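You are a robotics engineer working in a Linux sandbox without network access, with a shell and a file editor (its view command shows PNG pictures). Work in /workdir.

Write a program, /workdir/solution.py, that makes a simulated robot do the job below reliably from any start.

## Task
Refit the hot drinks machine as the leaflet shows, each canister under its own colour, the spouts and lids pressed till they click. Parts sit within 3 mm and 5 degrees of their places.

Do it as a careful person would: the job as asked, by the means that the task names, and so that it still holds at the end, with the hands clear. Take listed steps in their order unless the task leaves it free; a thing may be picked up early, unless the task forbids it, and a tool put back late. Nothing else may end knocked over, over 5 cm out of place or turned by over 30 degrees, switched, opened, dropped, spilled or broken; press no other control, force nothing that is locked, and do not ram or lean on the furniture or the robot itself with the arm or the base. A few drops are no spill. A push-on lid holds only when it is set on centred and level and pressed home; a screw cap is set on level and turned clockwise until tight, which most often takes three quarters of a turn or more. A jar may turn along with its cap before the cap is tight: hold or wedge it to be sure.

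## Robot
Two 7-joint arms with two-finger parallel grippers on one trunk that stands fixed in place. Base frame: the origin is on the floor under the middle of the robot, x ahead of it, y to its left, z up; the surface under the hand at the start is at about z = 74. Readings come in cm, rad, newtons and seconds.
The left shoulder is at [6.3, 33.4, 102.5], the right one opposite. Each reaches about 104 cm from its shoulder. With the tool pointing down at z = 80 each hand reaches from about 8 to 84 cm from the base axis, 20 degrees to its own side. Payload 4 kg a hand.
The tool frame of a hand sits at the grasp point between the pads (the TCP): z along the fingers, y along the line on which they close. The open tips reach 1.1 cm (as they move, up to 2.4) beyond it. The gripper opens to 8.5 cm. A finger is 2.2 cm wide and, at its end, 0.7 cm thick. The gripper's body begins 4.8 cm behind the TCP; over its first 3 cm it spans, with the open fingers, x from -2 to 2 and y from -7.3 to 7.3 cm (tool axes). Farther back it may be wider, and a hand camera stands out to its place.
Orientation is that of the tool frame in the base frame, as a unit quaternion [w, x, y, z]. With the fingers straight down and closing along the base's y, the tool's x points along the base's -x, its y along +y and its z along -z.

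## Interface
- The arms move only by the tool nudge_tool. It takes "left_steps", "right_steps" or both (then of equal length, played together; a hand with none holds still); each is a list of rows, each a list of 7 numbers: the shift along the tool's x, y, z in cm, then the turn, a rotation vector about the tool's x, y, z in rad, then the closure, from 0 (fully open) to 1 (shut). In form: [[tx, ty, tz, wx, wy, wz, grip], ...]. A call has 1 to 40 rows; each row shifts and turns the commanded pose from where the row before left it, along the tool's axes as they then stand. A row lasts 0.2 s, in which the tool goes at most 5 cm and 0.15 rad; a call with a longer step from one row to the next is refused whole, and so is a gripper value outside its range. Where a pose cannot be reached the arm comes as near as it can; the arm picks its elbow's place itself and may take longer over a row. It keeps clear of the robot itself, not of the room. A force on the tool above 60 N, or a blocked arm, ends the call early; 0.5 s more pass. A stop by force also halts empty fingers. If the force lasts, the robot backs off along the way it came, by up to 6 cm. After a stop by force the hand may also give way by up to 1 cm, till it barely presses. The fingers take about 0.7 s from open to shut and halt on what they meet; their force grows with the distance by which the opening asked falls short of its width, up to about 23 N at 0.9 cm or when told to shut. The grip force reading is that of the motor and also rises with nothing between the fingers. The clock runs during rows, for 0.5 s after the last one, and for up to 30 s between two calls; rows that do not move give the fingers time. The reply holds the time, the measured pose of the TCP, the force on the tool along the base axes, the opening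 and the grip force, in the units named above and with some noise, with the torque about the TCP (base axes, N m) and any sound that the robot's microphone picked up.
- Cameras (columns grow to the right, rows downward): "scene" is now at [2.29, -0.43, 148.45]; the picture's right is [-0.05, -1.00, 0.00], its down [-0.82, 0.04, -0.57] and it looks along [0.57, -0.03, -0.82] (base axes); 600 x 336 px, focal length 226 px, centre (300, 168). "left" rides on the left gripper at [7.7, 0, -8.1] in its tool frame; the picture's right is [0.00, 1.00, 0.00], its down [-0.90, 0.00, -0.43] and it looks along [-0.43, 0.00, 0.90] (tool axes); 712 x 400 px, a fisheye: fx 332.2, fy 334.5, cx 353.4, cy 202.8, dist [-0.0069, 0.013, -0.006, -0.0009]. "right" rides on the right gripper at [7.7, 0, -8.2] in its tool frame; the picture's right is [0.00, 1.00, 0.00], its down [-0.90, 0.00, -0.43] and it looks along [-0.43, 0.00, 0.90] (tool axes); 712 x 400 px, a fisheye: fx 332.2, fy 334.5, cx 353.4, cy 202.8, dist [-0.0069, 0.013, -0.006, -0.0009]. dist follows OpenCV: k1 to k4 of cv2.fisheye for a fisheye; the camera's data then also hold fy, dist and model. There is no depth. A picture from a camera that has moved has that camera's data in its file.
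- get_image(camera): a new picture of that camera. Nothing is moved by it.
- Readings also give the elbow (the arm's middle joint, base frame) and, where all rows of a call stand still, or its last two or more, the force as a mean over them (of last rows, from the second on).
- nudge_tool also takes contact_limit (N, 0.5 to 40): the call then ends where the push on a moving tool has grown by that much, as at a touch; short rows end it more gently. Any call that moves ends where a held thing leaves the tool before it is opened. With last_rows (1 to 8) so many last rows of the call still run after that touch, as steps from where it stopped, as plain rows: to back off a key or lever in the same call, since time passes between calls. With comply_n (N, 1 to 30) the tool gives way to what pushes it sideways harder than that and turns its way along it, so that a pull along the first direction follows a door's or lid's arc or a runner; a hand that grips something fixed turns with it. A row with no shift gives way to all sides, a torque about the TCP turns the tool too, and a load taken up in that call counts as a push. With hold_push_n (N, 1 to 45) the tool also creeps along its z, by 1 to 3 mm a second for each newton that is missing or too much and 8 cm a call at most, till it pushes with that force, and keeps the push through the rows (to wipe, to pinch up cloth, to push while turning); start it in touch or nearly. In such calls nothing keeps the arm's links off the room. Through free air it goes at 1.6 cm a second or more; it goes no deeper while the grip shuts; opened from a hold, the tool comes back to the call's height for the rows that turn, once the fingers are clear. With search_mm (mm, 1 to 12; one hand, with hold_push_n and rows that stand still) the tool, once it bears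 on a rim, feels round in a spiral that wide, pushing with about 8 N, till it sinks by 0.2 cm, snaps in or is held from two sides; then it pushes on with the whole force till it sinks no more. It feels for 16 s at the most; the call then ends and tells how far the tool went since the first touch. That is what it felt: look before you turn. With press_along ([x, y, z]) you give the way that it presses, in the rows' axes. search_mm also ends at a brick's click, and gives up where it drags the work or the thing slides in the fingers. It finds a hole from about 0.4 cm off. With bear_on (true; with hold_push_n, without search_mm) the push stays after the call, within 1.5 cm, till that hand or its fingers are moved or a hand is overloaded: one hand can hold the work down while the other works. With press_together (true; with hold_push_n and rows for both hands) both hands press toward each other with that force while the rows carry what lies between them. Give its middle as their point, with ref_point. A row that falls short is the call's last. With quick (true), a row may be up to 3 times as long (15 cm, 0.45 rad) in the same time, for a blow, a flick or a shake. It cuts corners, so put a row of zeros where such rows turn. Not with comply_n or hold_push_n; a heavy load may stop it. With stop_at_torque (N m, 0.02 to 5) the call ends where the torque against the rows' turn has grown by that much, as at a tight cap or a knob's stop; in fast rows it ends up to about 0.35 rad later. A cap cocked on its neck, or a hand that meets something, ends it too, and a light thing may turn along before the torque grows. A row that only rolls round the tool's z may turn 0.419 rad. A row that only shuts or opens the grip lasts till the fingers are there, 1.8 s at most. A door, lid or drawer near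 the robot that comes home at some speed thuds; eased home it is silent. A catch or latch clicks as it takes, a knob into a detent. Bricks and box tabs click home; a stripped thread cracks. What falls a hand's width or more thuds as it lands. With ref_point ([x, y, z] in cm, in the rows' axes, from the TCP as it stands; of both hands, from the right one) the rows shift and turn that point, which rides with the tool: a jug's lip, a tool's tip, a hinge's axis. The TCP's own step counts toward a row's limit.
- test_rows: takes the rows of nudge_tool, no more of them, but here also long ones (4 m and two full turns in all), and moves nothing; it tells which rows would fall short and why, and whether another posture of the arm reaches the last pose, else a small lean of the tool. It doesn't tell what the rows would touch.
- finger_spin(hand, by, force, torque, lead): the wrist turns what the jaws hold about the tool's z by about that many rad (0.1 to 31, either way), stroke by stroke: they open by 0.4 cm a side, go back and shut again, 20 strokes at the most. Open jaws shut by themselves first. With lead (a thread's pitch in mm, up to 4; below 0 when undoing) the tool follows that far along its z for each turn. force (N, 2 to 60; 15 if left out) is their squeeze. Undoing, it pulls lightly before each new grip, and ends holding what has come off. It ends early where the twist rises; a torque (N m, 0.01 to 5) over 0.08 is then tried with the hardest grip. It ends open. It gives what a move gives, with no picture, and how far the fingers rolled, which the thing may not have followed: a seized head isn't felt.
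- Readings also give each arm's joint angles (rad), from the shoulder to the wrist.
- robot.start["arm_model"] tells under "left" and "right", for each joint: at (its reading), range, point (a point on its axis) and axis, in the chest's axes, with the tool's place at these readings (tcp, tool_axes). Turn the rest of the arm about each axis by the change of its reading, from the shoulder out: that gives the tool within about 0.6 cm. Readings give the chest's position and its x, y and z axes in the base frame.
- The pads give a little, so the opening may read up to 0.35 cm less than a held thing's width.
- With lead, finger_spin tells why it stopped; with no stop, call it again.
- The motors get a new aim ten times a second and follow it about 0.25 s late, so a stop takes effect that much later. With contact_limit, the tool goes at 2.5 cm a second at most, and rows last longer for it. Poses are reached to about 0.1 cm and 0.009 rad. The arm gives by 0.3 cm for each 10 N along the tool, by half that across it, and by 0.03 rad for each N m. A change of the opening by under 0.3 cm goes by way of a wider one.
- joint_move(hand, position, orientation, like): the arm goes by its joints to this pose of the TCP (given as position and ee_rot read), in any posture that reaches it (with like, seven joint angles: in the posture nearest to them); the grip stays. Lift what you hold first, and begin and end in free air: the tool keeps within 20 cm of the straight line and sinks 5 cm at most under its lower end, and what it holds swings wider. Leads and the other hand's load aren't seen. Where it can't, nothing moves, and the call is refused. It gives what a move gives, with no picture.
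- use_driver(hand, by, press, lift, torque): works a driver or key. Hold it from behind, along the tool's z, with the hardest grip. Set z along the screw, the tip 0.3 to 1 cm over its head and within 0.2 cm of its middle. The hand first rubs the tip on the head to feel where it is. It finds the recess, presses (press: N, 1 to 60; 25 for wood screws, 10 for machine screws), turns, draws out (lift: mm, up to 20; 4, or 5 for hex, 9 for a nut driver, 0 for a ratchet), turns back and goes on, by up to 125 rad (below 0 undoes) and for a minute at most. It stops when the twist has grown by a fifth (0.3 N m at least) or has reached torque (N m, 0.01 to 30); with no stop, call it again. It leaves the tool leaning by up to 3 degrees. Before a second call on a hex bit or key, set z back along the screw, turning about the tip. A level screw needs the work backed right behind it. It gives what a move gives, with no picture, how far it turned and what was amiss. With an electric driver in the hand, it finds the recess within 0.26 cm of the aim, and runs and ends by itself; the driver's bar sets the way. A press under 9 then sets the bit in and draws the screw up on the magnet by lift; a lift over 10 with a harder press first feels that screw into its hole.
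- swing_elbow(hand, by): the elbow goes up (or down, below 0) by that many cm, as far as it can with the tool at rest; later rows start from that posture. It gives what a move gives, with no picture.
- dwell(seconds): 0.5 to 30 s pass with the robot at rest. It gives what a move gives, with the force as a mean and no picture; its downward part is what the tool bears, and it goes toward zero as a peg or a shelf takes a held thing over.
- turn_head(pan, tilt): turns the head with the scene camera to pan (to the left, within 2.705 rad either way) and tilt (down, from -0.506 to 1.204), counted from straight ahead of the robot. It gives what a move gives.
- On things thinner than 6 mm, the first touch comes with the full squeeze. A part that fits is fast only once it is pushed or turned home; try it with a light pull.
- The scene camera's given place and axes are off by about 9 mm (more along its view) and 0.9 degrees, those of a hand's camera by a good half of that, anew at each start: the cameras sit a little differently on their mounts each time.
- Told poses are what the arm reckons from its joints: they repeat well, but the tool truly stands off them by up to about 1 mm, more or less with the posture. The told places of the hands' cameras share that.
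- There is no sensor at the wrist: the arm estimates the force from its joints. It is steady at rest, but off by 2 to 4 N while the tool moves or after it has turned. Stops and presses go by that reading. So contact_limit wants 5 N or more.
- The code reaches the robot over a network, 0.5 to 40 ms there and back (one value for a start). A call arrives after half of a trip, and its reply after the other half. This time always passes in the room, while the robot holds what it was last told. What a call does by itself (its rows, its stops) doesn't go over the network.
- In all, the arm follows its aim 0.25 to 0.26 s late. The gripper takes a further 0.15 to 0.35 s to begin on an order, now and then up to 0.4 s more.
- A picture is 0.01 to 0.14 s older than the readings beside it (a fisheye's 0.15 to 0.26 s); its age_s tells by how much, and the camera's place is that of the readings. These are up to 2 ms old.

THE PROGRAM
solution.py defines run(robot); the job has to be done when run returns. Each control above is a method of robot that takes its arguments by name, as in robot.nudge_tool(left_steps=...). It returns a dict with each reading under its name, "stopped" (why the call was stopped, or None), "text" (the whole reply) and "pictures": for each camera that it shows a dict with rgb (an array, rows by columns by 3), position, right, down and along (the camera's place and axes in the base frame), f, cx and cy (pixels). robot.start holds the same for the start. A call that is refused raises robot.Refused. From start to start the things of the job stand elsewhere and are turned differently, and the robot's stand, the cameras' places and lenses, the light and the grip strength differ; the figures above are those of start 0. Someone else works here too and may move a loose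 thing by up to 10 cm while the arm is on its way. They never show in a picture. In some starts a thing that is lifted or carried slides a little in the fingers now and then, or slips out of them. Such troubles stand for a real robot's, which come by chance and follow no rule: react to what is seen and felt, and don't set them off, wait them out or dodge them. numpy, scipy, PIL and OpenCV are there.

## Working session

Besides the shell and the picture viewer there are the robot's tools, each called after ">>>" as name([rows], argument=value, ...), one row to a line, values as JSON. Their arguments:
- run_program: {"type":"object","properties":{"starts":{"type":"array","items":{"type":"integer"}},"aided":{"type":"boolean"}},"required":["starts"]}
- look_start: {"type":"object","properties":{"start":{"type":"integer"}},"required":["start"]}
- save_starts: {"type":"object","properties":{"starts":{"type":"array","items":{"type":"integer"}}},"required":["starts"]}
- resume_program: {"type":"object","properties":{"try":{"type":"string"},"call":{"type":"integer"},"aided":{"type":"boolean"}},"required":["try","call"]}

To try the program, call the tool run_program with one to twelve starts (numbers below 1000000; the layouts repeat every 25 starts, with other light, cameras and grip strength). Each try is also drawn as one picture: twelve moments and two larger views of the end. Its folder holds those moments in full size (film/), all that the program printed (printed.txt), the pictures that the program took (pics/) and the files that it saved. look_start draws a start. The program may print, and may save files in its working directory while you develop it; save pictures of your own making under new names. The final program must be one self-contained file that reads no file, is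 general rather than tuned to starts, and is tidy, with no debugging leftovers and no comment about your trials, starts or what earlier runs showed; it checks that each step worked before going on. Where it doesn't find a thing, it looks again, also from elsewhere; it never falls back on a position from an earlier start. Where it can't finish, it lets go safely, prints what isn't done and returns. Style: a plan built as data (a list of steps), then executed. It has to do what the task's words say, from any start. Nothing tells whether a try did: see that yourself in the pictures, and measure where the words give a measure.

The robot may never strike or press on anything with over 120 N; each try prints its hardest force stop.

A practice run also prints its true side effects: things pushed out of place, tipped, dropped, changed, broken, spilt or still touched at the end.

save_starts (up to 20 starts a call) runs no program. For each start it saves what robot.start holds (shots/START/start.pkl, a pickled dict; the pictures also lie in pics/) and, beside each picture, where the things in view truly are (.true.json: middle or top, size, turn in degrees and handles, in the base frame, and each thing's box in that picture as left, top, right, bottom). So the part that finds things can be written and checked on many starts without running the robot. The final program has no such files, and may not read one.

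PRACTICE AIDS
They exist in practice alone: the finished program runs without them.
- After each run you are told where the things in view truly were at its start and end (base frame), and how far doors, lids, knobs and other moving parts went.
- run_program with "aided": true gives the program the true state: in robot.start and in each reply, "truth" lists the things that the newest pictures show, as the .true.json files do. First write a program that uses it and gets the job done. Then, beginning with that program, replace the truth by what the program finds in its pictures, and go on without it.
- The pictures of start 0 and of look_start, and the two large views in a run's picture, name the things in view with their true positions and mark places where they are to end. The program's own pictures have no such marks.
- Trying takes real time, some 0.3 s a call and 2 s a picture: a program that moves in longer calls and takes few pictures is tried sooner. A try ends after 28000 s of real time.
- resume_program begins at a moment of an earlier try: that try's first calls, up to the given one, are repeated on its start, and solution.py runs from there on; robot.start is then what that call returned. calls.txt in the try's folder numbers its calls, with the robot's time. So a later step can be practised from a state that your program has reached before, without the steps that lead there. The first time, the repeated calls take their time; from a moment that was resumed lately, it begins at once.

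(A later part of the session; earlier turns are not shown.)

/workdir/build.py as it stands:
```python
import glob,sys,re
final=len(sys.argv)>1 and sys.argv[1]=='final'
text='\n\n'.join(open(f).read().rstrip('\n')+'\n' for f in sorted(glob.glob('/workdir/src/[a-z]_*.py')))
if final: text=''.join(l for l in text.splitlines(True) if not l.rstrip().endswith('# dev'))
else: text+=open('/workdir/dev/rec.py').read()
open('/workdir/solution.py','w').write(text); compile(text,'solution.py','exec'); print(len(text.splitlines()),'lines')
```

```bash
cd /workdir; cat runs/026_start224/notes.txt | cut -c1-220; rm fv224.pkl
```

```text
 688 #2 travel right 11 [0.15 0.43] None
 688 #3 posture False [ 0.154  1.059 -1.155  0.862  0.92   1.62   2.22 ] [ 0.499  0.839  0.003  0.888 -0.01   1.415  2.648]
 696 #6 travel right 13 [0.07 0.3 ] None
 702 #9 travel right 25 [0.11 0.3 ] None
 702 #10 found coffee canister [64.95 -4.78 76.43] 135 0.4 0.69 4 1.2
 702 #10 move coffee canister right False 6.6 134/17 -60/15 1.85 3.9 3.9
 734 #11 posture False [ 0.785  0.939  0.881  0.881 -0.67   1.546 -1.723] [ 0.475  0.851  0.004  0.859  0.     1.428 -2.047]
 740 #14 travel right 13 [0.11 0.05] None
 740 #15 observe coffee canister 0.69 197 [ 0.14 -0.01  0.01  0.    0.01  0.01] 
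 745 #17 close 0.58 133 [ 0.18  0.   -0.02 -0.   -0.   -0.  ] 
 746 #18 grip right coffee canister 1.87 [0.8 0.6 1.6]
 746 #19 held [  0.6 114. ] [ 0.07 -0.05  0.    0.   -0.    0.  ] 
 757 #22 travel right 30 [0.04 0.21] None
 757 #23 load coffee canister 115 firm 0.22 sag 0.22 0.22 loose 0.34 [-0.01 -0.02 -0.    0.   -0.   -0.01] 
 757 #23 TROUBLE the coffee canister isn't in the fingers as it should be
 758 #25 load coffee canister 115 firm 0.22 sag 0.22 0.23 loose 0.34 [-0.01  0.   -0.    0.   -0.   -0.01] 
 765 #27 travel right 30 [0.1 0.3] None
 774 #32 observe coffee canister 0.33 189 [ 0.04  0.   -0.44  0.   -0.03 -0.  ] 
 774 #32 moved? coffee canister 0.33 189 [65.3 -4.1 76.7] False
 774 #32 moved? spout holder 0.09 86 [70.  -2.5 73.9] False
 789 #34 travel right 37 [0.06 0.43] None
 789 #35 posture False [ 0.236  1.023 -0.808  0.702  0.661  1.59   2.416] [ 0.459  0.921  0.004  0.719 -0.008  1.506  2.681]
 796 #38 travel right 13 [0.06 0.23] None
 802 #41 travel right 25 [0.09 0.11] None
 802 #42 found coffee canister [64.95 -4.66 76.42] 135 0.3 0.66 4 1.2
 802 #42 move coffee canister right False 6.5 -44/-16 119/-15 1.85 3.9 3.9
 802 #42 posture False [ 0.658  0.99   0.771  0.709 -0.623  1.597 -1.759] [ 0.434  0.934  0.005  0.691 -0.004  1.514 -2.002]
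 843 #45 travel right 37 [0.08 0.17] None
 843 #45 posture False [-0.202  1.154 -0.929  0.965  0.445  1.124  2.004] [ 0.102  0.984 -0.038  0.989 -0.447  1.127  2.472]
 847 #47 observe coffee canister 0.68 152 [ 0.   -0.08  0.23 -0.   -0.01 -0.  ] 
 851 #49 close 0.6 136 [-0.07 -0.02  0.07  0.    0.01  0.  ] 
 852 #50 grip right coffee canister 1.91 [ 0.  -0.7 -0.7]
 852 #51 held [  0.6 123. ] [ 0.02  0.25 -0.    0.    0.    0.02] 
 864 #54 travel right 34 [0.09 0.57] None
 864 #55 load coffee canister 125 firm 0.40 sag 0.35 0.28 loose 0.41 [0.01 0.05 0.   0.   0.   0.02] 
 872 #60 observe coffee canister 0.7 149 [ 0.03  0.   -0.16  0.   -0.01 -0.  ] 
 872 #60 found spout holder [74.27 -2.   73.93] -4 1.0 0.72 4 0
 872 #60 moved? spout holder 0.0 51 [70.  -2.5 73.9] True
 872 #60 move coffee canister left True 6.5 -150/-51 -90/38 0.2 2.2 2.2
 890 #62 travel right 26 [0.16 0.16] None
 892 #63 posture False [-0.307  0.243  0.888  1.482 -0.183  1.504 -1.939] [-0.982  0.197  0.     1.46   0.004  1.485 -2.151]
 902 #66 travel left 28 [0.48 0.68] None
 902 #67 observe coffee canister 0.82 222 [ 0.03  0.   -0.33  0.    0.01  0.  ] 
 906 #69 close 0.89 218 [0.05 0.   0.03 0.   0.   0.  ] 
 907 #70 grip left coffee canister 0.24 [-0.4 -1.8 -0.7]
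 907 #71 held [  0.9 215. ] [ 0.01 -0.    0.   -0.   -0.   -0.  ] 
 916 #74 travel left 25 [0.2  0.32] None
 916 #75 register 0.41 39 [0. 0. 0. 0. 0. 0.]
 916 #75 load coffee canister 221 firm 0.89 sag 0.59 0.59 loose 0.91 [-0.02 -0.01 -0.03  0.   -0.    0.  ] 
 919 #77 register 0.68 32 [0. 0. 0. 0. 0. 0.]
 919 #77 load coffee canister 153 firm 0.90 sag 0.73 0.59 loose 0.91 [ 0.    0.   -0.02  0.    0.   -0.  ] 
 919 #77 aim [-0.    0.01 -0.12] [0.02 0.22]
 923 #78 touch [-0.02 -0.04  0.05] [-0.3 -0.2 -0.1] False
 926 #81 register 0.54 41 [-0.023  0.    -0.056  0.001  0.    -0.001]
 926 #81 inspect coffee canister 133 level 0.78 [-0.02 -0.05  0.    0.    0.   -0.01] free 0.86 [ 0.06 -0.02  0.08 -0.   -0.01 -0.01] 
 926 #81 move chute left True 1.3 -173/-8 179/-8 3.4 5.4 5.4
 939 #84 travel left 25 [0.12 0.21] None
 939 #84 posture False [-0.791  0.955 -1.045  1.489  0.934  1.086 -0.534] [-0.259  0.691 -0.001  1.512 -0.025  0.804  0.158]
 943 #86 observe chute 0.84 73 [-0.04  0.04  0.    0.    0.   -0.01] 
 947 #88 close 0.9 69 [-0.07 -0.08  0.    0.    0.    0.01] 
 948 #89 grip left chute 3.41 [0.6 0.5 1.5]
 948 #90 held [ 0.83 69.  ] [ 0.06  0.07  0.   -0.    0.    0.  ] 
 955 #93 travel left 10 [0.15 0.2 ] None
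 955 #94 register 0.49 35 [0. 0. 0. 0. 0. 0.]
 955 #94 load chute 69 firm 0.85 sag 0.65 0.40 loose 0.86 [-0.    0.01 -0.02 -0.    0.   -0.  ] 
 955 #94 base steam trap 0.21 6 [-0. -0.  0.] 
 958 #96 register 0.57 9 [0. 0. 0. 0. 0. 0.]
 958 #96 load chute 50 firm 0.78 sag 0.47 0.43 loose 0.79 [-0.01 -0.   -0.01  0.    0.    0.  ] 
 958 #96 base steam trap 0.71 19 [ 0.   -0.02  0.  ] 
 958 #96 aim [0.08 0.06 0.01] [0.03 0.12]
 962 #97 touch [-0.08  0.01  0.05] [ 0.5 -0.3 -0.1] False
 966 #100 register 0.66 64 [-0.044 -0.001  0.016  0.     0.001  0.   ]
 966 #100 inspect chute 73 level 0.85 [-0.13 -0.01  0.    0.    0.    0.  ] free 0.86 [-0.02 -0.    0.18  0.   -0.01  0.  ] 
 966 #100 move chute left True 1.2 -46/0 0/0 3.4 5.4 5.4
 972 #102 travel left 22 [0.06 0.13] None
 972 #103 observe chute 0.88 67 [0.04 0.01 0.   0.   0.   0.01] 
 976 #105 close 0.92 71 [-0.07  0.02  0.    0.    0.   -0.  ] 
 978 #106 grip left chute 3.41 [-0.1 -0.2 -1.9]
 978 #107 held [ 0.86 71.  ] [-0.04  0.1   0.    0.   -0.   -0.  ] 
 992 #111 travel left 45 [0.17 0.3 ] None
 992 #112 register 0.87 180 [ 0.004 -0.036 -0.035 -0.     0.    -0.   ]
 992 #112 load chute 71 firm 0.75 sag 0.73 0.48 loose 0.77 [ 0.03 -0.01  0.02 -0.    0.01 -0.01] 
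 992 #112 base steam trap 0.87 45 [ 0.03 -0.03  0.  ] 
 995 #114 register 0.91 180 [-0.054 -0.049 -0.052  0.     0.001 -0.001]
 995 #114 load chute 71 firm 0.80 sag 0.69 0.45 loose 0.79 [ 0.    0.01  0.01 -0.    0.    0.01] 
 995 #114 base steam trap 0.85 41 [-0.01  0.    0.  ] 
 995 #114 aim [ 0.14 -0.05  0.1 ] [0.05 0.71]
 999 #115 touch [0.13 0.02 0.03] [0.7 0.3 2.3] False
1002 #118 register 0.89 238 [-0.023 -0.036 -0.029  0.001  0.    -0.001]
1002 #118 inspect chute 67 level 0.84 [-0.15 -0.   -0.    0.    0.   -0.01] free 0.83 [-0.19  0.    0.03  0.    0.03 -0.01] 
1002 #118 move lid left True 1.7 -18/-8 179/-8 1.4 3.4 3.4
1006 #119 posture False [-0.04   0.654 -0.759  1.119  0.443  1.499  2.513] [0.329 0.548 0.002 1.138 0.002 1.433 2.817]
1012 #122 travel left 12 [0.14 0.3 ] None
1012 #123 observe lid 0.91 61 [ 0.13 -0.11  0.    0.    0.   -0.  ] 
1016 #125 close 0.89 40 [-0.04 -0.02  0.    0.    0.    0.  ] 
1017 #126 grip left lid 1.41 [-0.5  2.2  2.9]
1017 #127 held [ 0.87 43.  ] [ 0.04  0.08  0.    0.    0.   -0.  ] 
1028 #130 travel left 31 [0.14 0.2 ] None
1028 #131 register 0.65 88 [-0.035 -0.017  0.003 -0.001  0.     0.001]
1028 #131 load lid 38 firm 0.79 sag 0.59 0.32 loose 0.81 [ 0.   -0.   -0.01 -0.   -0.    0.  ] 
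1028 #131 base tea canister 0.68 105 [0.03 0.   0.  ] 
1031 #133 register 0.57 96 [ 0.103 -0.028 -0.062  0.    -0.003  0.001]
1031 #133 load lid 37 firm 0.69 sag 0.62 0.39 loose 0.79 [ 0.   -0.01 -0.    0.   -0.   -0.  ] 
1031 #133 base tea canister 0.59 76 [-0.05 -0.05  0.  ] 
1031 #133 aim [-0.09  0.05  0.04] [0.22 0.07]
1032 #135 register 0.67 97 [ 0.087 -0.023 -0.036 -0.    -0.003  0.001]
1032 #135 load lid 38 firm 0.70 sag 0.62 0.40 loose 0.73 [-0.  0. -0. -0. -0. -0.] 
1032 #135 base tea canister 0.54 95 [ 0.02 -0.02  0.  ] 
1032 #135 aim [-0.06  0.03  0.02] [0.05 0.13]
1036 #136 touch [-0.05 -0.05  0.54] [ 1.3 -1.2 -1.6] False
1044 #137 felt [ 0.09 -0.08 -0.08] [-1.1 -1.3 -2.3] True
1047 #138 press [ 0.07 -0.08 -0.08] [-0.6  1.3 13. ] True
1050 #141 register 0.75 129 [ 0.052 -0.009  0.012 -0.    -0.001  0.   ]
1050 #141 inspect lid 47 level 0.78 [ 0.06 -0.09  0.    0.    0.    0.  ] free 0.84 [ 0.13 -0.09  0.14  0.    0.    0.  ] 
1050 #141 move lid left True 1.9 -17/16 0/16 1.4 3.4 3.4
1062 #143 travel left 34 [0.11 0.22] None
1062 #144 observe lid 0.93 64 [-0.11 -0.16  0.    0.    0.   -0.  ] 
1066 #146 close 0.89 40 [-0.01  0.01  0.    0.    0.    0.  ] 
1068 #147 grip left lid 1.41 [0.6 1.3 2.9]
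1068 #148 held [ 0.85 50.  ] [ 0.01  0.09  0.    0.   -0.   -0.01] 
1078 #151 travel left 16 [0.19 0.46] None
1078 #152 register 0.73 132 [-0.051 -0.081 -0.055 -0.003  0.001  0.   ]
1078 #152 load lid 48 firm 0.80 sag 0.36 0.10 loose 0.79 [ 0.01 -0.01  0.01  0.    0.   -0.  ] 
1078 #152 base coffee canister 0.8 135 [-0.01  0.    0.  ] 
1081 #154 register 0.75 106 [-0.061 -0.072 -0.025 -0.003  0.001  0.001]
1081 #154 load lid 50 firm 0.78 sag 0.35 0.08 loose 0.77 [ 0. -0.  0. -0. -0.  0.] 
1081 #154 base coffee canister 0.88 124 [-0.01  0.    0.  ] 
1081 #154 aim [-0.04 -0.05  0.07] [0.03 0.06]
1084 #155 touch [ 0.1   0.02 -0.01] [ 0.5 -0.2  0.8] True
1087 #156 press [ 0.09  0.02 -0.02] [-0.3 -0.1  1. ] True
1090 #159 register 0.79 149 [-0.043 -0.081 -0.022 -0.003  0.001 -0.001]
1090 #159 inspect lid 64 level 0.87 [ 0.03 -0.04 -0.    0.    0.   -0.01] free 0.87 [ 0.01 -0.04  0.01  0.    0.01 -0.01] 
1094 #161 travel left 16 [0.14 0.33] None
```

```bash
cd /workdir; python3 build.py final; python3 dev/lint.py; sed -n 1,480p solution.py
```

```text
1938 lines
attrs never read set()
undefined set()
import collections
import contextlib
import functools
import itertools
from dataclasses import dataclass

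import cv2
import numpy as np
from scipy import fft, ndimage, optimize
from scipy.spatial import ConvexHull
from scipy.spatial.transform import Rotation

TABLE = 74.0
HANDS = ("left", "right")


# ---------------------------------------------------------------- poses (4 x 4, cm and degrees)

def shift(x=0.0, y=0.0, z=0.0):
    pose = np.eye(4)
    pose[:3, 3] = x, y, z
    return pose


def turn(axis, degrees):
    pose = np.eye(4)
    pose[:3, :3] = Rotation.from_euler(axis, degrees, degrees=True).as_matrix()
    return pose


def placed(origin, axes):
    """The pose with that origin and those x, y and z axes."""
    pose = shift(*origin)
    pose[:3, :3] = Rotation.from_matrix(np.array(axes, float).T).as_matrix()
    return pose


def twist(vector):
    """The pose of a shift (cm) and a rotation vector (rad)."""
    pose = shift(*vector[:3])
    pose[:3, :3] = Rotation.from_rotvec(vector[3:]).as_matrix()
    return pose


def untwist(pose):
    return np.r_[pose[:3, 3], Rotation.from_matrix(pose[:3, :3]).as_rotvec()]


def inverse(pose):
    back = np.eye(4)
    back[:3, :3] = pose[:3, :3].T
    back[:3, 3] = -pose[:3, 3] @ pose[:3, :3]
    return back


def apply(pose, points):
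    return np.asarray(points, float) @ pose[:3, :3].T + pose[:3, 3]


def unit(vectors):
    return vectors / (np.linalg.norm(vectors, axis=-1, keepdims=True) + 1e-12)


def apart(a, b):
    """Distance (cm) and angle (degrees) between two poses."""
    step = untwist(inverse(a) @ b)
    return np.linalg.norm(step[:3]), np.degrees(np.linalg.norm(step[3:]))


def yaw_of(pose):
    return np.degrees(np.arctan2(pose[1, 0], pose[0, 0]))


def heading_of(tool):
    return np.degrees(np.arctan2(-tool[..., 0, 1], tool[..., 1, 1]))


def wrap(degrees):
    return (degrees + 180) % 360 - 180


def pointing(heading=0.0, lean=0.0):
    """Fingers down and the camera toward the robot; lean tips the fingers away from the camera."""
    return turn("z", heading) @ turn("y", 180 - lean)


# ---------------------------------------------------------------- shapes

class Solid:
    """A convex piece in one paint, with points spread along its edges."""

    def __init__(self, corners, paint=None, spacing=0.5):
        self.corners, self.paint = np.array(corners, float), paint
        hull = ConvexHull(self.corners)
        self.planes = np.unique(hull.equations.round(5), axis=0)
        self.triangles = self.corners[hull.simplices]
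        self.middle = self.corners.mean(0)
        self.radius = np.linalg.norm(self.corners - self.middle, axis=1).max()
        ends, shares, faces = [], [], []
        for a, others in enumerate(hull.neighbors):
            for k, b in enumerate(others):
                normals = hull.equations[[a, b], :3]
                if a < b and normals[0] @ normals[1] < 0.9999:
                    pair = np.delete(hull.simplices[a], k)
                    count = max(1, round(np.linalg.norm(np.subtract(*self.corners[pair])) / spacing))
                    ends += [pair] * count
                    faces += [normals] * count
                    shares += list((np.arange(count) + 0.5) / count)
        self.ends, self.shares, self.faces = np.array(ends), np.array(shares)[:, None], np.array(faces)
        first, second = self.corners[self.ends[:, 0]], self.corners[self.ends[:, 1]]
        self.points, self.tangents = first + (second - first) * self.shares, unit(second - first)

    def gap(self, points):
        """How far points lie outside (at least); below zero inside."""
        return (self.planes[:, :3] @ points.T + self.planes[:, 3:]).max(0)

    def hit(self, origin, rays):
        """How far along each ray the piece begins; infinite for a miss."""
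        reach = np.full(len(rays), np.inf)
        to_middle = self.middle - origin
        near = to_middle @ to_middle - (rays @ to_middle) ** 2 < self.radius ** 2
        if near.any():
            slope = self.planes[:, :3] @ rays[near].T + 1e-12
            steps = -(self.planes[:, :3] @ origin + self.planes[:, 3])[:, None] / slope
            enter = np.where(slope < 0, steps, 0).max(0)
            leave = np.where(slope > 0, steps, np.inf).min(0)
            reach[near] = np.where(enter < leave, enter, np.inf)
        return reach


def box(xs, ys, zs, paint=None, spacing=0.5):
    return Solid(list(itertools.product(xs, ys, zs)), paint, spacing)


def lathe(profile, paint=None, at=(0, 0), sides=24):
    """A body of revolution about an upright axis; the profile lists (radius, height)."""
    angles = np.arange(sides) * 2 * np.pi / sides
    swell = 2 / (1 + np.cos(np.pi / sides))
    return Solid([(at[0] + swell * r * np.cos(a), at[1] + swell * r * np.sin(a), z)
                  for r, z in profile for a in angles], paint, 0.35)


def first_hit(bodies, origin, rays):
    """Distance to the first of the bodies [(solids, pose)] along each ray, and that solid's paint."""
    reach, paint = np.full(len(rays), np.inf), np.full(len(rays), "", "U8")
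    for solids, pose in bodies:
        start, directions = apply(inverse(pose), origin), rays @ pose[:3, :3]
        for solid in solids:
            distance = solid.hit(start, directions)
            paint[distance < reach] = solid.paint or "other"
            reach = np.minimum(reach, distance)
    return reach, paint


def skin(solids, spacing, radius=0.0):
    """Balls (x, y, z, radius) that cover the solids' faces."""
    points = [solid.corners for solid in solids]
    for solid in solids:
        for triangle in solid.triangles:
            count = int(np.linalg.norm(triangle - np.roll(triangle, 1, 0), axis=1).max() / spacing * 1.5) + 1
            shares = np.array([(i, j, count - i - j) for i in range(count + 1) for j in range(count + 1 - i)])
            points.append(shares @ triangle / count)
    corners, points = np.concatenate(points[:len(solids)]), np.concatenate(points)
    kept = np.unique(np.floor(points / spacing), axis=0, return_index=True)[1]
    points = np.r_[corners[::1 + len(corners) // 100], points[kept]]
    return np.c_[points, np.full(len(points), radius)]


def carried(balls, poses):
    """The balls at each of the poses."""
    poses = np.reshape(poses, (-1, 4, 4))
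    points = balls[:, :3] @ poses[:, :3, :3].transpose(0, 2, 1) + poses[:, None, :3, 3]
    return np.dstack([points, np.broadcast_to(balls[:, 3], points.shape[:2])])


@functools.lru_cache(maxsize=200)
def bounds(solids, pose):
    """The lowest and highest corners of boxes around the solids; the pose is given as bytes."""
    corners = [apply(np.frombuffer(pose).reshape(4, 4), solid.corners) for solid in solids]
    return [each.min(0) for each in corners], [each.max(0) for each in corners]


def clearance(balls, bodies, enough=3.0):
    """For each set of balls, the least gap to the bodies [(solids, pose)], counted up to enough."""
    least = np.full(len(balls), float(enough))
    points, radii = np.ascontiguousarray(np.moveaxis(balls[..., :3], 2, 0)), balls[..., 3]
    low, high = (points - radii).min(2).T - enough, (points + radii).max(2).T + enough
    for solids, pose in bodies:
        for solid, first, last in zip(solids, *bounds(tuple(solids), pose.tobytes())):
            sets = np.flatnonzero(((low < last) & (high > first)).all(1))
            if len(sets):
                near = points[:, sets]
                rough = np.maximum(first[:, None, None] - near, near - last[:, None, None]).max(0) - radii[sets]
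                rows, columns = np.nonzero(rough < least[sets, None])
                gaps = solid.gap(apply(inverse(pose), near[:, rows, columns].T)) - radii[sets[rows], columns]
                np.minimum.at(least, sets[rows], np.maximum(gaps, rough[rows, columns]))
    return least


# ---------------------------------------------------------------- the machine and its parts

LANE = 4.4
LEDGES = (12.4, 19.6)  # heights of the shelf and the deck
EDGE = -21.0  # of the table, in front of the machine
UPRIGHT = np.eye(4)


def machine_shape():
    """Origin on the table between the two holes of the shelf, x into the machine, y to the left."""
    wide = (-9.98, 9.98)
    solids = [box((-6.82, 4.35), wide, (0, 1.08), "case", 1), box((4.35, 17.0), wide, (0, 19.4), "case", 1),
              box((-3.24, 4.35), wide, (11.19, 12.4), "case", 1), box((17.0, 24.1), wide, (0, 38.95), "case", 1),
              box((1.9, 4.35), (-8.68, 8.68), (1.24, 2.28), "black")]
    for side, colour in ((1, "green"), (-1, "red")):
        lane = side * LANE
        rail = ((-6.6, 9.88), (-6.6, 8.55), (-5.31, 8.13), (1.9, 8.13), (1.9, 9.88))
        guide = ((2.93, 19.6), (2.93, 20.26), (3.17, 20.63), (3.49, 20.63), (3.49, 19.6))
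        stop = ((15.32, 19.6), (15.32, 20.26), (15.54, 20.63), (15.7, 20.63), (15.7, 19.6))
        solids += [Solid([(x, side * y, z) for x, y in rail for z in (1.24, 2.36)], "black"),
                   box((-3.29, -3.14), (side * 1.43, side * 7.37), (11.38, 12.22), colour),
                   lathe([(1.46, 12.3), (1.46, 12.44)], "steel", (0, lane)),
                   box((4.6, 5.0), (lane - 2.38, lane + 2.38), (19.6, 19.97), "black"),
                   Solid([(x, lane + y, z) for x, z in stop for y in (-2.38, 2.38)], "black")]
        solids += [Solid([(x, lane + way * y, z) for y, z in guide for x in (5.73, 14.67)], "black")
                   for way in (-1, 1)]
    return solids


MACHINE = machine_shape()


@dataclass(eq=False)
class Grip:
    """Two opposite faces by which a part can be held. In their frame, the fingers close along y."""

    width: float
    heights: tuple
    half_length: float = 0.05
    frame: np.ndarray = None
    dislike: float = 0.0
    for_fallen: bool = False  # used only on a part that has fallen over


def crosswise(x=0.0, y=0.0):
    return shift(x, y) @ turn("z", 90)


@dataclass(eq=False)
class Kind:
    """A sort of part. Its frame has the origin under its foot, and the machine's axes once it is fitted."""

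    name: str
    solids: list
    paints: tuple  # those by which it is found
    folds: int  # how many turns about z leave it the same; 0 for a round part
    grips: tuple = ()
    rests: tuple = (UPRIGHT,)  # the ways in which it may lie on the table, the handiest first

    def balls(self):
        return skin(self.solids, 0.9)

    def hull(self):
        return Solid(np.concatenate([solid.corners for solid in self.solids]), spacing=99)

    def encloses(self, pose, other):
        """Whether the middle of another part, at that pose in this one's frame, lies within this one."""
        return self.hull.gap(apply(pose, [other.hull.middle]))[0] < 0.3

    def symmetries(self):
        return np.array([turn("z", angle) for angle in np.arange(0, 360, 360 / (self.folds or 24))])

    def yaws(self, pose):
        """The turns on the table that make a difference."""
        folds = self.folds if abs(pose[2, 2]) > 0.95 else 1
        return np.arange(0, 360 / folds, 10) if folds else [0]

    def rested(self, pose, table):
        """The way of lying on the table that is nearest to the pose."""
        rest = max((rest @ symmetry for rest in self.rests for symmetry in self.symmetries),
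                   key=lambda rest: rest[2, :3] @ pose[2, :3])
        level = pose @ inverse(rest)
        return shift(*level[:2, 3], table) @ turn("z", yaw_of(level)) @ rest

    def misfit(self, pose, seat):
        """How far (cm, degrees) a pose is from a seat."""
        distance, angle = min((apart(pose, seat @ symmetry) for symmetry in self.symmetries), key=lambda gap: gap[1])
        return distance, angle if self.folds else np.degrees(np.arccos(min(1, pose[:3, 2] @ seat[:3, 2])))


def tray_shape():
    deep, wide, high = (-3.94, 3.94), (-7.86, 7.86), (0.1, 2.56)
    solids = [box(deep, wide, (0.1, 0.4), "black")]
    for side in (-1, 1):
        solids += [box(deep, (side * 6.9, side * 7.86), (0.1, 1.9), "black"),
                   box(deep, (side * 7.6, side * 7.86), high, "black"),
                   box((side * 3.68, side * 3.94), wide, high, "black")]
    return solids


def canister_kind(name, colour, level):
    ring = np.arange(16) * np.pi / 8
    outlet = [(x, 0.91 * np.cos(a), 1.53 + 0.91 * np.sin(a)) for x in (-4.94, -7.62) for a in ring]
    solids = [box((-4.94, 4.94), (-2.73, 2.73), (0.08, 2.42), colour), Solid(outlet, colour, 0.2),
              box((-4.74, 4.74), (-2.54, 2.54), (level - 0.1, level), "powder")]
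    for side in (-1, 1):
        solids += [box((side * 4.75, side * 4.9), (-2.72, 2.72), (2.42, 10.5), "steel"),
                   box((-4.9, 4.9), (side * 2.55, side * 2.72), (2.42, 10.5), "steel")]
    grips = [Grip(5.6, (7, 10.45), 2, shift(x), abs(x) / 3) for x in (0, -2.5, 2.5)]
    grips += [Grip(0.2, (7.6, 10.45), 2, crosswise(x, y), 2.5 + abs(y), y != 0)
              for x in (-4.87, 4.87) for y in (0, -0.9, 0.9)]
    grips += [Grip(1.85, (-0.9, 0.5), 1, shift(-6.6, 0, 1.53) @ turn("x", side * 90), 4, True) for side in (-1, 1)]
    rests = (UPRIGHT, *(shift(0, side * 5.25, 2.8) @ turn("x", side * 90) for side in (-1, 1)),
             shift(-5.25, 0, 5) @ turn("y", 90))
    return Kind(name, solids, (colour, "powder"), 1, grips, rests)


TRAY = Kind("drip tray", tray_shape(), ("black",), 2, [Grip(0.3, (0.3, 2.55), 2, crosswise(-3.85))])
GRILLE = Kind("grille", [box((-3.54, 3.54), (-7.57, 7.57), (0, 0.39), "steel"),
                         box((-1.33, 1.33), (-0.47, 0.47), (0.39, 1.92), "black", 0.3)], ("steel", "black"), 2,
              [Grip(1.0, (0.4, 1.95), 1.3)])
SPOUT = Kind("spout", [lathe([(1.56, 2.82), (1.56, 4.48)], "black"),
                       lathe([(0.43, 0), (0.71, 0.83), (0.71, 2.82)], "black", sides=12)], ("black",), 0,
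             [Grip(3.2, (2.85, 4.5)), Grip(1.45, (0.85, 2.7), dislike=1)],
             (UPRIGHT, shift(-3.2, 0, 1.6) @ turn("y", 90), shift(0, 0, 4.6) @ turn("y", 180),
              shift(-3, 0, 0.45) @ turn("y", 69)))
FUNNEL = Kind("funnel", [lathe([(2.0, 0), (2.0, 1.23)], "steel"), lathe([(2.53, 4.3), (2.53, 4.39)], "shade"),
                         lathe([(2.06, 1.23), (2.8, 2.64), (2.81, 4.37)], "steel")], ("shade",), 0,
              [Grip(5.65, (2.8, 4.4)), Grip(4.05, (0, 1.2), dislike=1, for_fallen=True)],
              (UPRIGHT, shift(-2.2, 0, 1.93) @ turn("y", 73), shift(0, 0, 4.4) @ turn("y", 180)))
TRAP = Kind("steam trap", [lathe([(2.82, 0.67), (2.82, 1.79)], "blue"), lathe([(2.5, 0.1), (2.5, 0.67)], "blue"),
                           lathe([(1.45, 1.75), (1.45, 1.81)])], ("blue",), 0,
            [Grip(5.7, (0.65, 1.8))], (UPRIGHT, shift(0, 0, 1.8) @ turn("y", 180)))
TEA = canister_kind("tea canister", "green", 7.5)
COFFEE = canister_kind("coffee canister", "red", 5.88)
CHUTE = Kind("chute", [lathe([(1.32, 0.04), (1.65, 0.86), (1.65, 4.11), (1.42, 4.33)], "yellow"),
                       box((0, 3.98), (-1.35, 1.35), (3.94, 4.14), "yellow"),
                       *(box((0, 3.98), (side * 1.15, side * 1.35), (1.83, 4.14), "yellow") for side in (-1, 1))],
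             ("yellow",), 1, [Grip(3.4, (1, 4.1)), Grip(5.65, (1.9, 4.1), 1, crosswise(1.15), 1.5)],
             (UPRIGHT, shift(-2.2, 0, 4) @ turn("y", 90), shift(2.2, 0, 1.65) @ turn("y", -90),
              shift(0, 0, 4.36) @ turn("y", 180), shift(-1, 0, 0.75) @ turn("y", 34),
              *(shift(0, side * 2.2, 1.65) @ turn("x", side * 90) @ turn("z", side * -4) for side in (-1, 1))))
LID = Kind("lid", [box((-5.04, 5.04), (-2.86, 2.86), (0.52, 1.0), "black"),
                   box((-4.6, 4.6), (-2.4, 2.4), (0, 0.52), "black"),
                   box((-2.16, 2.16), (-0.65, 0.65), (1.0, 2.42), "black")], ("black",), 2,
           [Grip(1.4, (1.0, 2.45), 2), Grip(4.4, (1.0, 2.45), 0.5, crosswise(), 1.5)])
HOLDER = Kind("spout holder", [box((-2.31, 2.31), (-6.75, 6.75), (0, 0.26), "teal"),
                               *(lathe([(1.33, 0.26), (1.33, 3.28)], "teal", (0, y)) for y in (-4.5, 4.5))],
              ("teal",), 2)

# ---------------------------------------------------------------- the hand, in the tool frame

CAMERA = np.array([7.7, 0.0, -8.1])
SIGHT = np.c_[np.linspace(1, 0.15, 18)[:, None] * CAMERA, np.full(18, 0.3)]  # balls from the camera to the fingertips
WIDEST = 8.5
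HAND_BODY = [box((-2, 2), (-4.2, 4.2), (-8.5, -4.7)), lathe([(3.2, -8), (3.8, -10), (3.8, -14)], sides=12),
             box((-5.5, -3.2), (-2, 2), (-12, -8)), box((6.4, 9.9), (-1.7, 1.7), (-11.8, -7.9)),
             box((3, 8), (-1.2, 1.2), (-14, -10.5)), box((-4, 8.5), (-4.7, 4.7), (-21, -14))]
HAND_BULK = np.array([(0, 0, -2, 5), (0, 0, -8, 7.5), (6, 0, -12, 5), (2, 0, -17, 7), (0, 0, -24, 5.5)], float)


def fingertip(opening):
    """How far the fingertips reach beyond the TCP."""
    return np.sqrt(5.75 ** 2 - (opening / 2 - 0.57) ** 2) - 3.3


@functools.lru_cache(maxsize=None)
def gripper(opening):
    """Pads, finger roots and linkages, with the jaws that wide."""
    half, tip = opening / 2, fingertip(opening)
    crank = np.arcsin(3.7 / 5.75) - np.arcsin((half - 0.57) / 5.75) - 0.12
    out, back = 3.06 + 3.17 * np.cos(crank), -8.35 + 3.17 * np.sin(crank)
    pieces = ((1.1, [(half, tip), (half + 0.75, tip), (half + 1.5, tip - 2.4), (half + 1.5, tip - 3.8),
                     (half, tip - 3.8)]),
              (1.45, [(half + 0.2, tip - 3.7), (half + 1.6, tip - 3.4), (half + 3.2, tip - 4.7),
                      (half + 3.0, tip - 5.7), (half + 0.2, tip - 5.0)]),
              (2.0, [(half + 0.1, tip - 4.1), (half + 1.3, tip - 3.9), (half + 3.2, tip - 5.0),
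                     (out + 1.0, back + 0.6), (out + 0.8, back - 0.9), (3.0, -9.4), (0.6, -7.6)]))
    return [Solid([(x, side * y, z) for x in (-width, width) for y, z in outline], spacing=2)
            for width, outline in pieces for side in (-1, 1)]


@functools.lru_cache(maxsize=None)
def hand_balls(opening):
    """The whole hand up to the wrist as balls; the bulky pieces get a margin."""
    pieces = gripper(opening)
    wrist = [(0, 0, z, 5.5) for z in (-22, -25, -28, -31)]
    return np.r_[skin(pieces[:2], 0.8), skin(pieces[2:], 1.3, 0.1), skin(HAND_BODY[:3], 1.3, 0.15),
                 skin(HAND_BODY[3:], 2.0, 0.5), wrist]


def room_shape(leaflet=22.5):
    """The table, the wall, the neighbouring jobs and the leaflet that leans back from its foot (machine's frame)."""
    side = ((leaflet, 0), (leaflet + 14.5, 29), (60, 29), (60, 0))
    return [box((-150, 150), (-150, 150), (-10, 0), spacing=99), box((40, 60), (-150, 150), (0, 150), spacing=99),
            box((-40, 60), (50, 150), (0, 24), spacing=99), box((-40, 60), (-150, -55), (0, 6), spacing=99),
            Solid([(x, y, z) for x, z in side for y in (-150, -10)], spacing=99)]


UNSEEN = [box((-40, 60), (-150, 150), (0, 12), spacing=99)]


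# ---------------------------------------------------------------- pictures

# Weights of the relative steps in red, green and blue that mark the way into each paint.
PAINTS = {"black": (-0.2, -0.35, -0.15), "shade": (-0.9, -1.0, -0.3), "case": (0.6, 1.0, 0.4),
          "blue": (-0.8, 0.0, 0.8), "yellow": (0.4, 0.4, -0.8), "red": (1.0, -0.7, -0.3),
          "green": (-1.0, 1.5, -0.5), "teal": (-1.0, 0.5, 0.5), "steel": (0.6, 1.0, 0.4),
          "powder": (0.9, 0.0, -0.9)}
EITHER_WAY = ("case", "steel")


class View:
    """A picture of a hand's fisheye camera, with the pose and opening of that hand."""

    def __init__(self, picture, hand):
        self.hand, self.tool, self.opening, self.pose = hand, hand.pose, hand.opening, hand.pose @ hand.camera
        self.rgb = cv2.GaussianBlur(np.asarray(picture["rgb"], np.uint8), (0, 0), 0.6)
        self.focal = np.array([picture["f"], picture["fy"]], float)
        self.centre = np.array([picture["cx"], picture["cy"]], float) - 0.5
        self.distortion = np.r_[np.array(picture["dist"], float)[::-1], 1.0]

    def pixels(self, local):
        """Where points given in the camera's axes show."""
        radius = np.hypot(local[..., 0], local[..., 1]) + 1e-9
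        angle = np.minimum(np.arctan2(radius, local[..., 2]), 1.5)
        scale = angle * np.polyval(self.distortion, angle ** 2) / radius
        return self.centre + self.focal * local[..., :2] * scale[..., None]

    def project(self, points):
        return self.pixels(apply(inverse(self.pose), points))

    def rays(self):
        """The directions in which every fourth pixel of every fourth row looks."""
        rows, columns = np.mgrid[:self.rgb.shape[0]:4, :self.rgb.shape[1]:4]
        flat = (np.dstack([columns, rows]) - self.centre) / self.focal
        angle = np.linalg.norm(flat, axis=-1, keepdims=True)
        return np.dstack([unit(flat) * np.sin(angle), np.cos(angle)]) @ self.pose[:3, :3].T

    def shows(self, pixels, border=6):
        size = np.array(self.rgb.shape[1::-1])
        return (((pixels > border) & (pixels < size - 1 - border)).all(-1)
                & (np.linalg.norm((pixels - self.centre) / self.focal, axis=-1) < 0.98))

    def colours(self, pixels):
        flat = pixels.reshape(len(pixels), -1, 2).astype(np.float32)
        values = cv2.remap(self.rgb, flat, None, cv2.INTER_LINEAR, borderMode=cv2.BORDER_REPLICATE)
        return values.reshape(pixels.shape[:-1] + (3,)).astype(np.float32)

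    def fingers(self):
        return gripper(round(self.opening, 1)), self.tool


class Outline:
    """The points of a shape's edges that a view should show, in the shape's own frame."""

    def __init__(self, solids, pose, view, others=()):
        self.view = view
        eye = apply(inverse(pose), view.pose[:3, 3])
        found = []
        for solid in solids:
            if solid.paint not in PAINTS:
                continue
            rays = unit(solid.points - eye)
            facing = np.einsum("nfk,nk->nf", solid.faces, rays) < 0
            keep = facing.sum(1) == 1
            if solid.paint == "case":
                keep = facing.any(1) & (solid.points[:, 2] > 0.05)
                for other in solids:
                    keep &= (other is solid) | (other.gap(solid.points) > 0.05)
            outward = unit(np.cross(solid.tangents, rays))
            outward *= np.where((outward * solid.faces.sum(1)).sum(1) < 0, -1, 1)[:, None]
            found.append((solid.points[keep], solid.tangents[keep], outward[keep],
                          np.full(keep.sum(), solid.paint, "U8")))
        points, tangents, outward, paints = map(np.concatenate, zip(*found))
        reach = np.linalg.norm(points - eye, axis=1)
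        aside = outward * (1.6 * reach / view.focal[0])[:, None]
        rays = unit(np.r_[points - aside, points + aside] - eye) @ pose[:3, :3].T
```

```bash
cd /workdir; cp solution.py /tmp/final_v3.py; rm -rf /tmp/src_c11; cp -r src /tmp/src_c11; md5sum solution.py; ls shots | tr '\n' ' '; cat dev/eng.py | head -30; grep -n "green\|\"red\"" solution.py
```

```text
4e93a57780ad2cb5137df1f3e2717be7  solution.py
0 1 10 11 12 13 14 15 16 17 18 19 2 20 21 210 218 22 224 23 24 3 4 5 6 7 8 9 import glob,pickle,json,sys
for _f in sorted(glob.glob('/workdir/src/[a-z]_*.py')): exec(compile(open(_f).read(),_f,'exec'))
from base import quat_R
def note(*a): print(*a)
def truth(*a): return ''
def show(im,f='/tmp/v.png'): cv2.imwrite(f,np.ascontiguousarray(im[:,:,::-1]))
def sheet(ims,k):
    ims=list(ims)
    while len(ims)%k: ims.append(ims[0]*0)
    return np.vstack([np.hstack(ims[i:i+k]) for i in range(0,len(ims),k)])
def oldviews(run,X=None):
    out=[]
    for n,h,r in pickle.load(open(f'/workdir/runs/{run}/shots.pkl','rb')):
        v=View(r['pictures'][h],h,np.eye(4),8.53); v.name=n
        CT=np.eye(4); CT[:3,:3]=np.array([[0,-0.9028,-0.43],[1,0,0],[0,-0.43,0.9028]]); CT[:3,3]=(7.69,0.04,-8.15) if h=='right' else (7.69,-0.07,-8.1)
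        v.tool=v.told@inverse(CT)
        if X: v.pose=v.told@twist(X[h])
        out.append(v)
    return out
def draw(view,items,k=2,crop=None,gamma=0.7,width=1.5):
    """items: (outline, pose)"""
    im=(255*(view.rgb/255.)**gamma).astype(np.uint8)
    im=cv2.resize(im,None,fx=k,fy=k,interpolation=cv2.INTER_CUBIC); allp=[]
    for o,pose in items:
        if not len(o.points): continue
        px,n,off,st=o.match(inverse(view.pose)@pose,width); allp.append(px)
        for p,f,s in zip(px,off,st):
            cv2.circle(im,tuple(int(v) for v in np.round(((p+.5)*k-.5)*4)),5,(0,255,0) if s>0 and abs(f)<1 else (255,0,0),-1,cv2.LINE_AA,2)
    if crop:
        P=np.concatenate(allp)*k if allp else np.array([[300.,200],[400,300]])*k
214:    for side, colour in ((1, "green"), (-1, "red")):
336:TEA = canister_kind("tea canister", "green", 7.5)
337:COFFEE = canister_kind("coffee canister", "red", 5.88)
407:# Weights of the relative steps in red, green and blue that mark the way into each paint.
409:          "blue": (-0.8, 0.0, 0.8), "yellow": (0.4, 0.4, -0.8), "red": (1.0, -0.7, -0.3),
410:          "green": (-1.0, 1.5, -0.5), "teal": (-1.0, 0.5, 0.5), "steel": (0.6, 1.0, 0.4),
587:    red, green, blue = np.log(rgb / np.median(sample, 0)).transpose(2, 0, 1)
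588:    light = (red + green + blue) / 3
589:    plain = ramp(abs(red - blue) + abs(2 * green - red - blue), 0.75, 0.45)
593:            "blue": ramp(blue - red, 0.4, 0.7) * ramp(blue - green, 0.15, 0.3),
594:            "yellow": ramp(green - blue, 0.3, 0.55),
595:            "red": ramp(red - green, 0.35, 0.6) * ramp(green - blue, 0.2, 0.05),
596:            "green": ramp(green - red, 0.15, 0.35) * ramp(green - blue, -0.05, 0.05),
597:            "teal": ramp(green - red, 0.2, 0.4) * ramp(abs(green - blue), 0.3, 0.2),
598:            "powder": ramp(red - blue, 0.12, 0.28) * ramp(red - green, 0.06, 0.14) * ramp(green - blue, 0.45, 0.3)}
```

```bash
cd /workdir; cat > /tmp/lab.py <<'EOF'
import glob,cv2,numpy as np
ims=[]
for r in sorted(glob.glob('/workdir/runs/02[23]_start*')):
    fs=[f for f in sorted(glob.glob(r+'/pics/*left.png')) if not f.split('/')[-1].startswith('000')]
    im=cv2.imread(fs[1])[100:400,150:560]; im=cv2.resize(im,None,fx=.7,fy=.7)
    cv2.putText(im,r[-3:],(3,20),0,.7,(0,0,255),2); ims.append(im)
while len(ims)%6: ims.append(ims[0]*0)
cv2.imwrite('/workdir/pics/labels.png',np.vstack([np.hstack(ims[i:i+6]) for i in range(0,len(ims),6)]))
EOF
python3 /tmp/lab.py
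```

```text
(no output)
```

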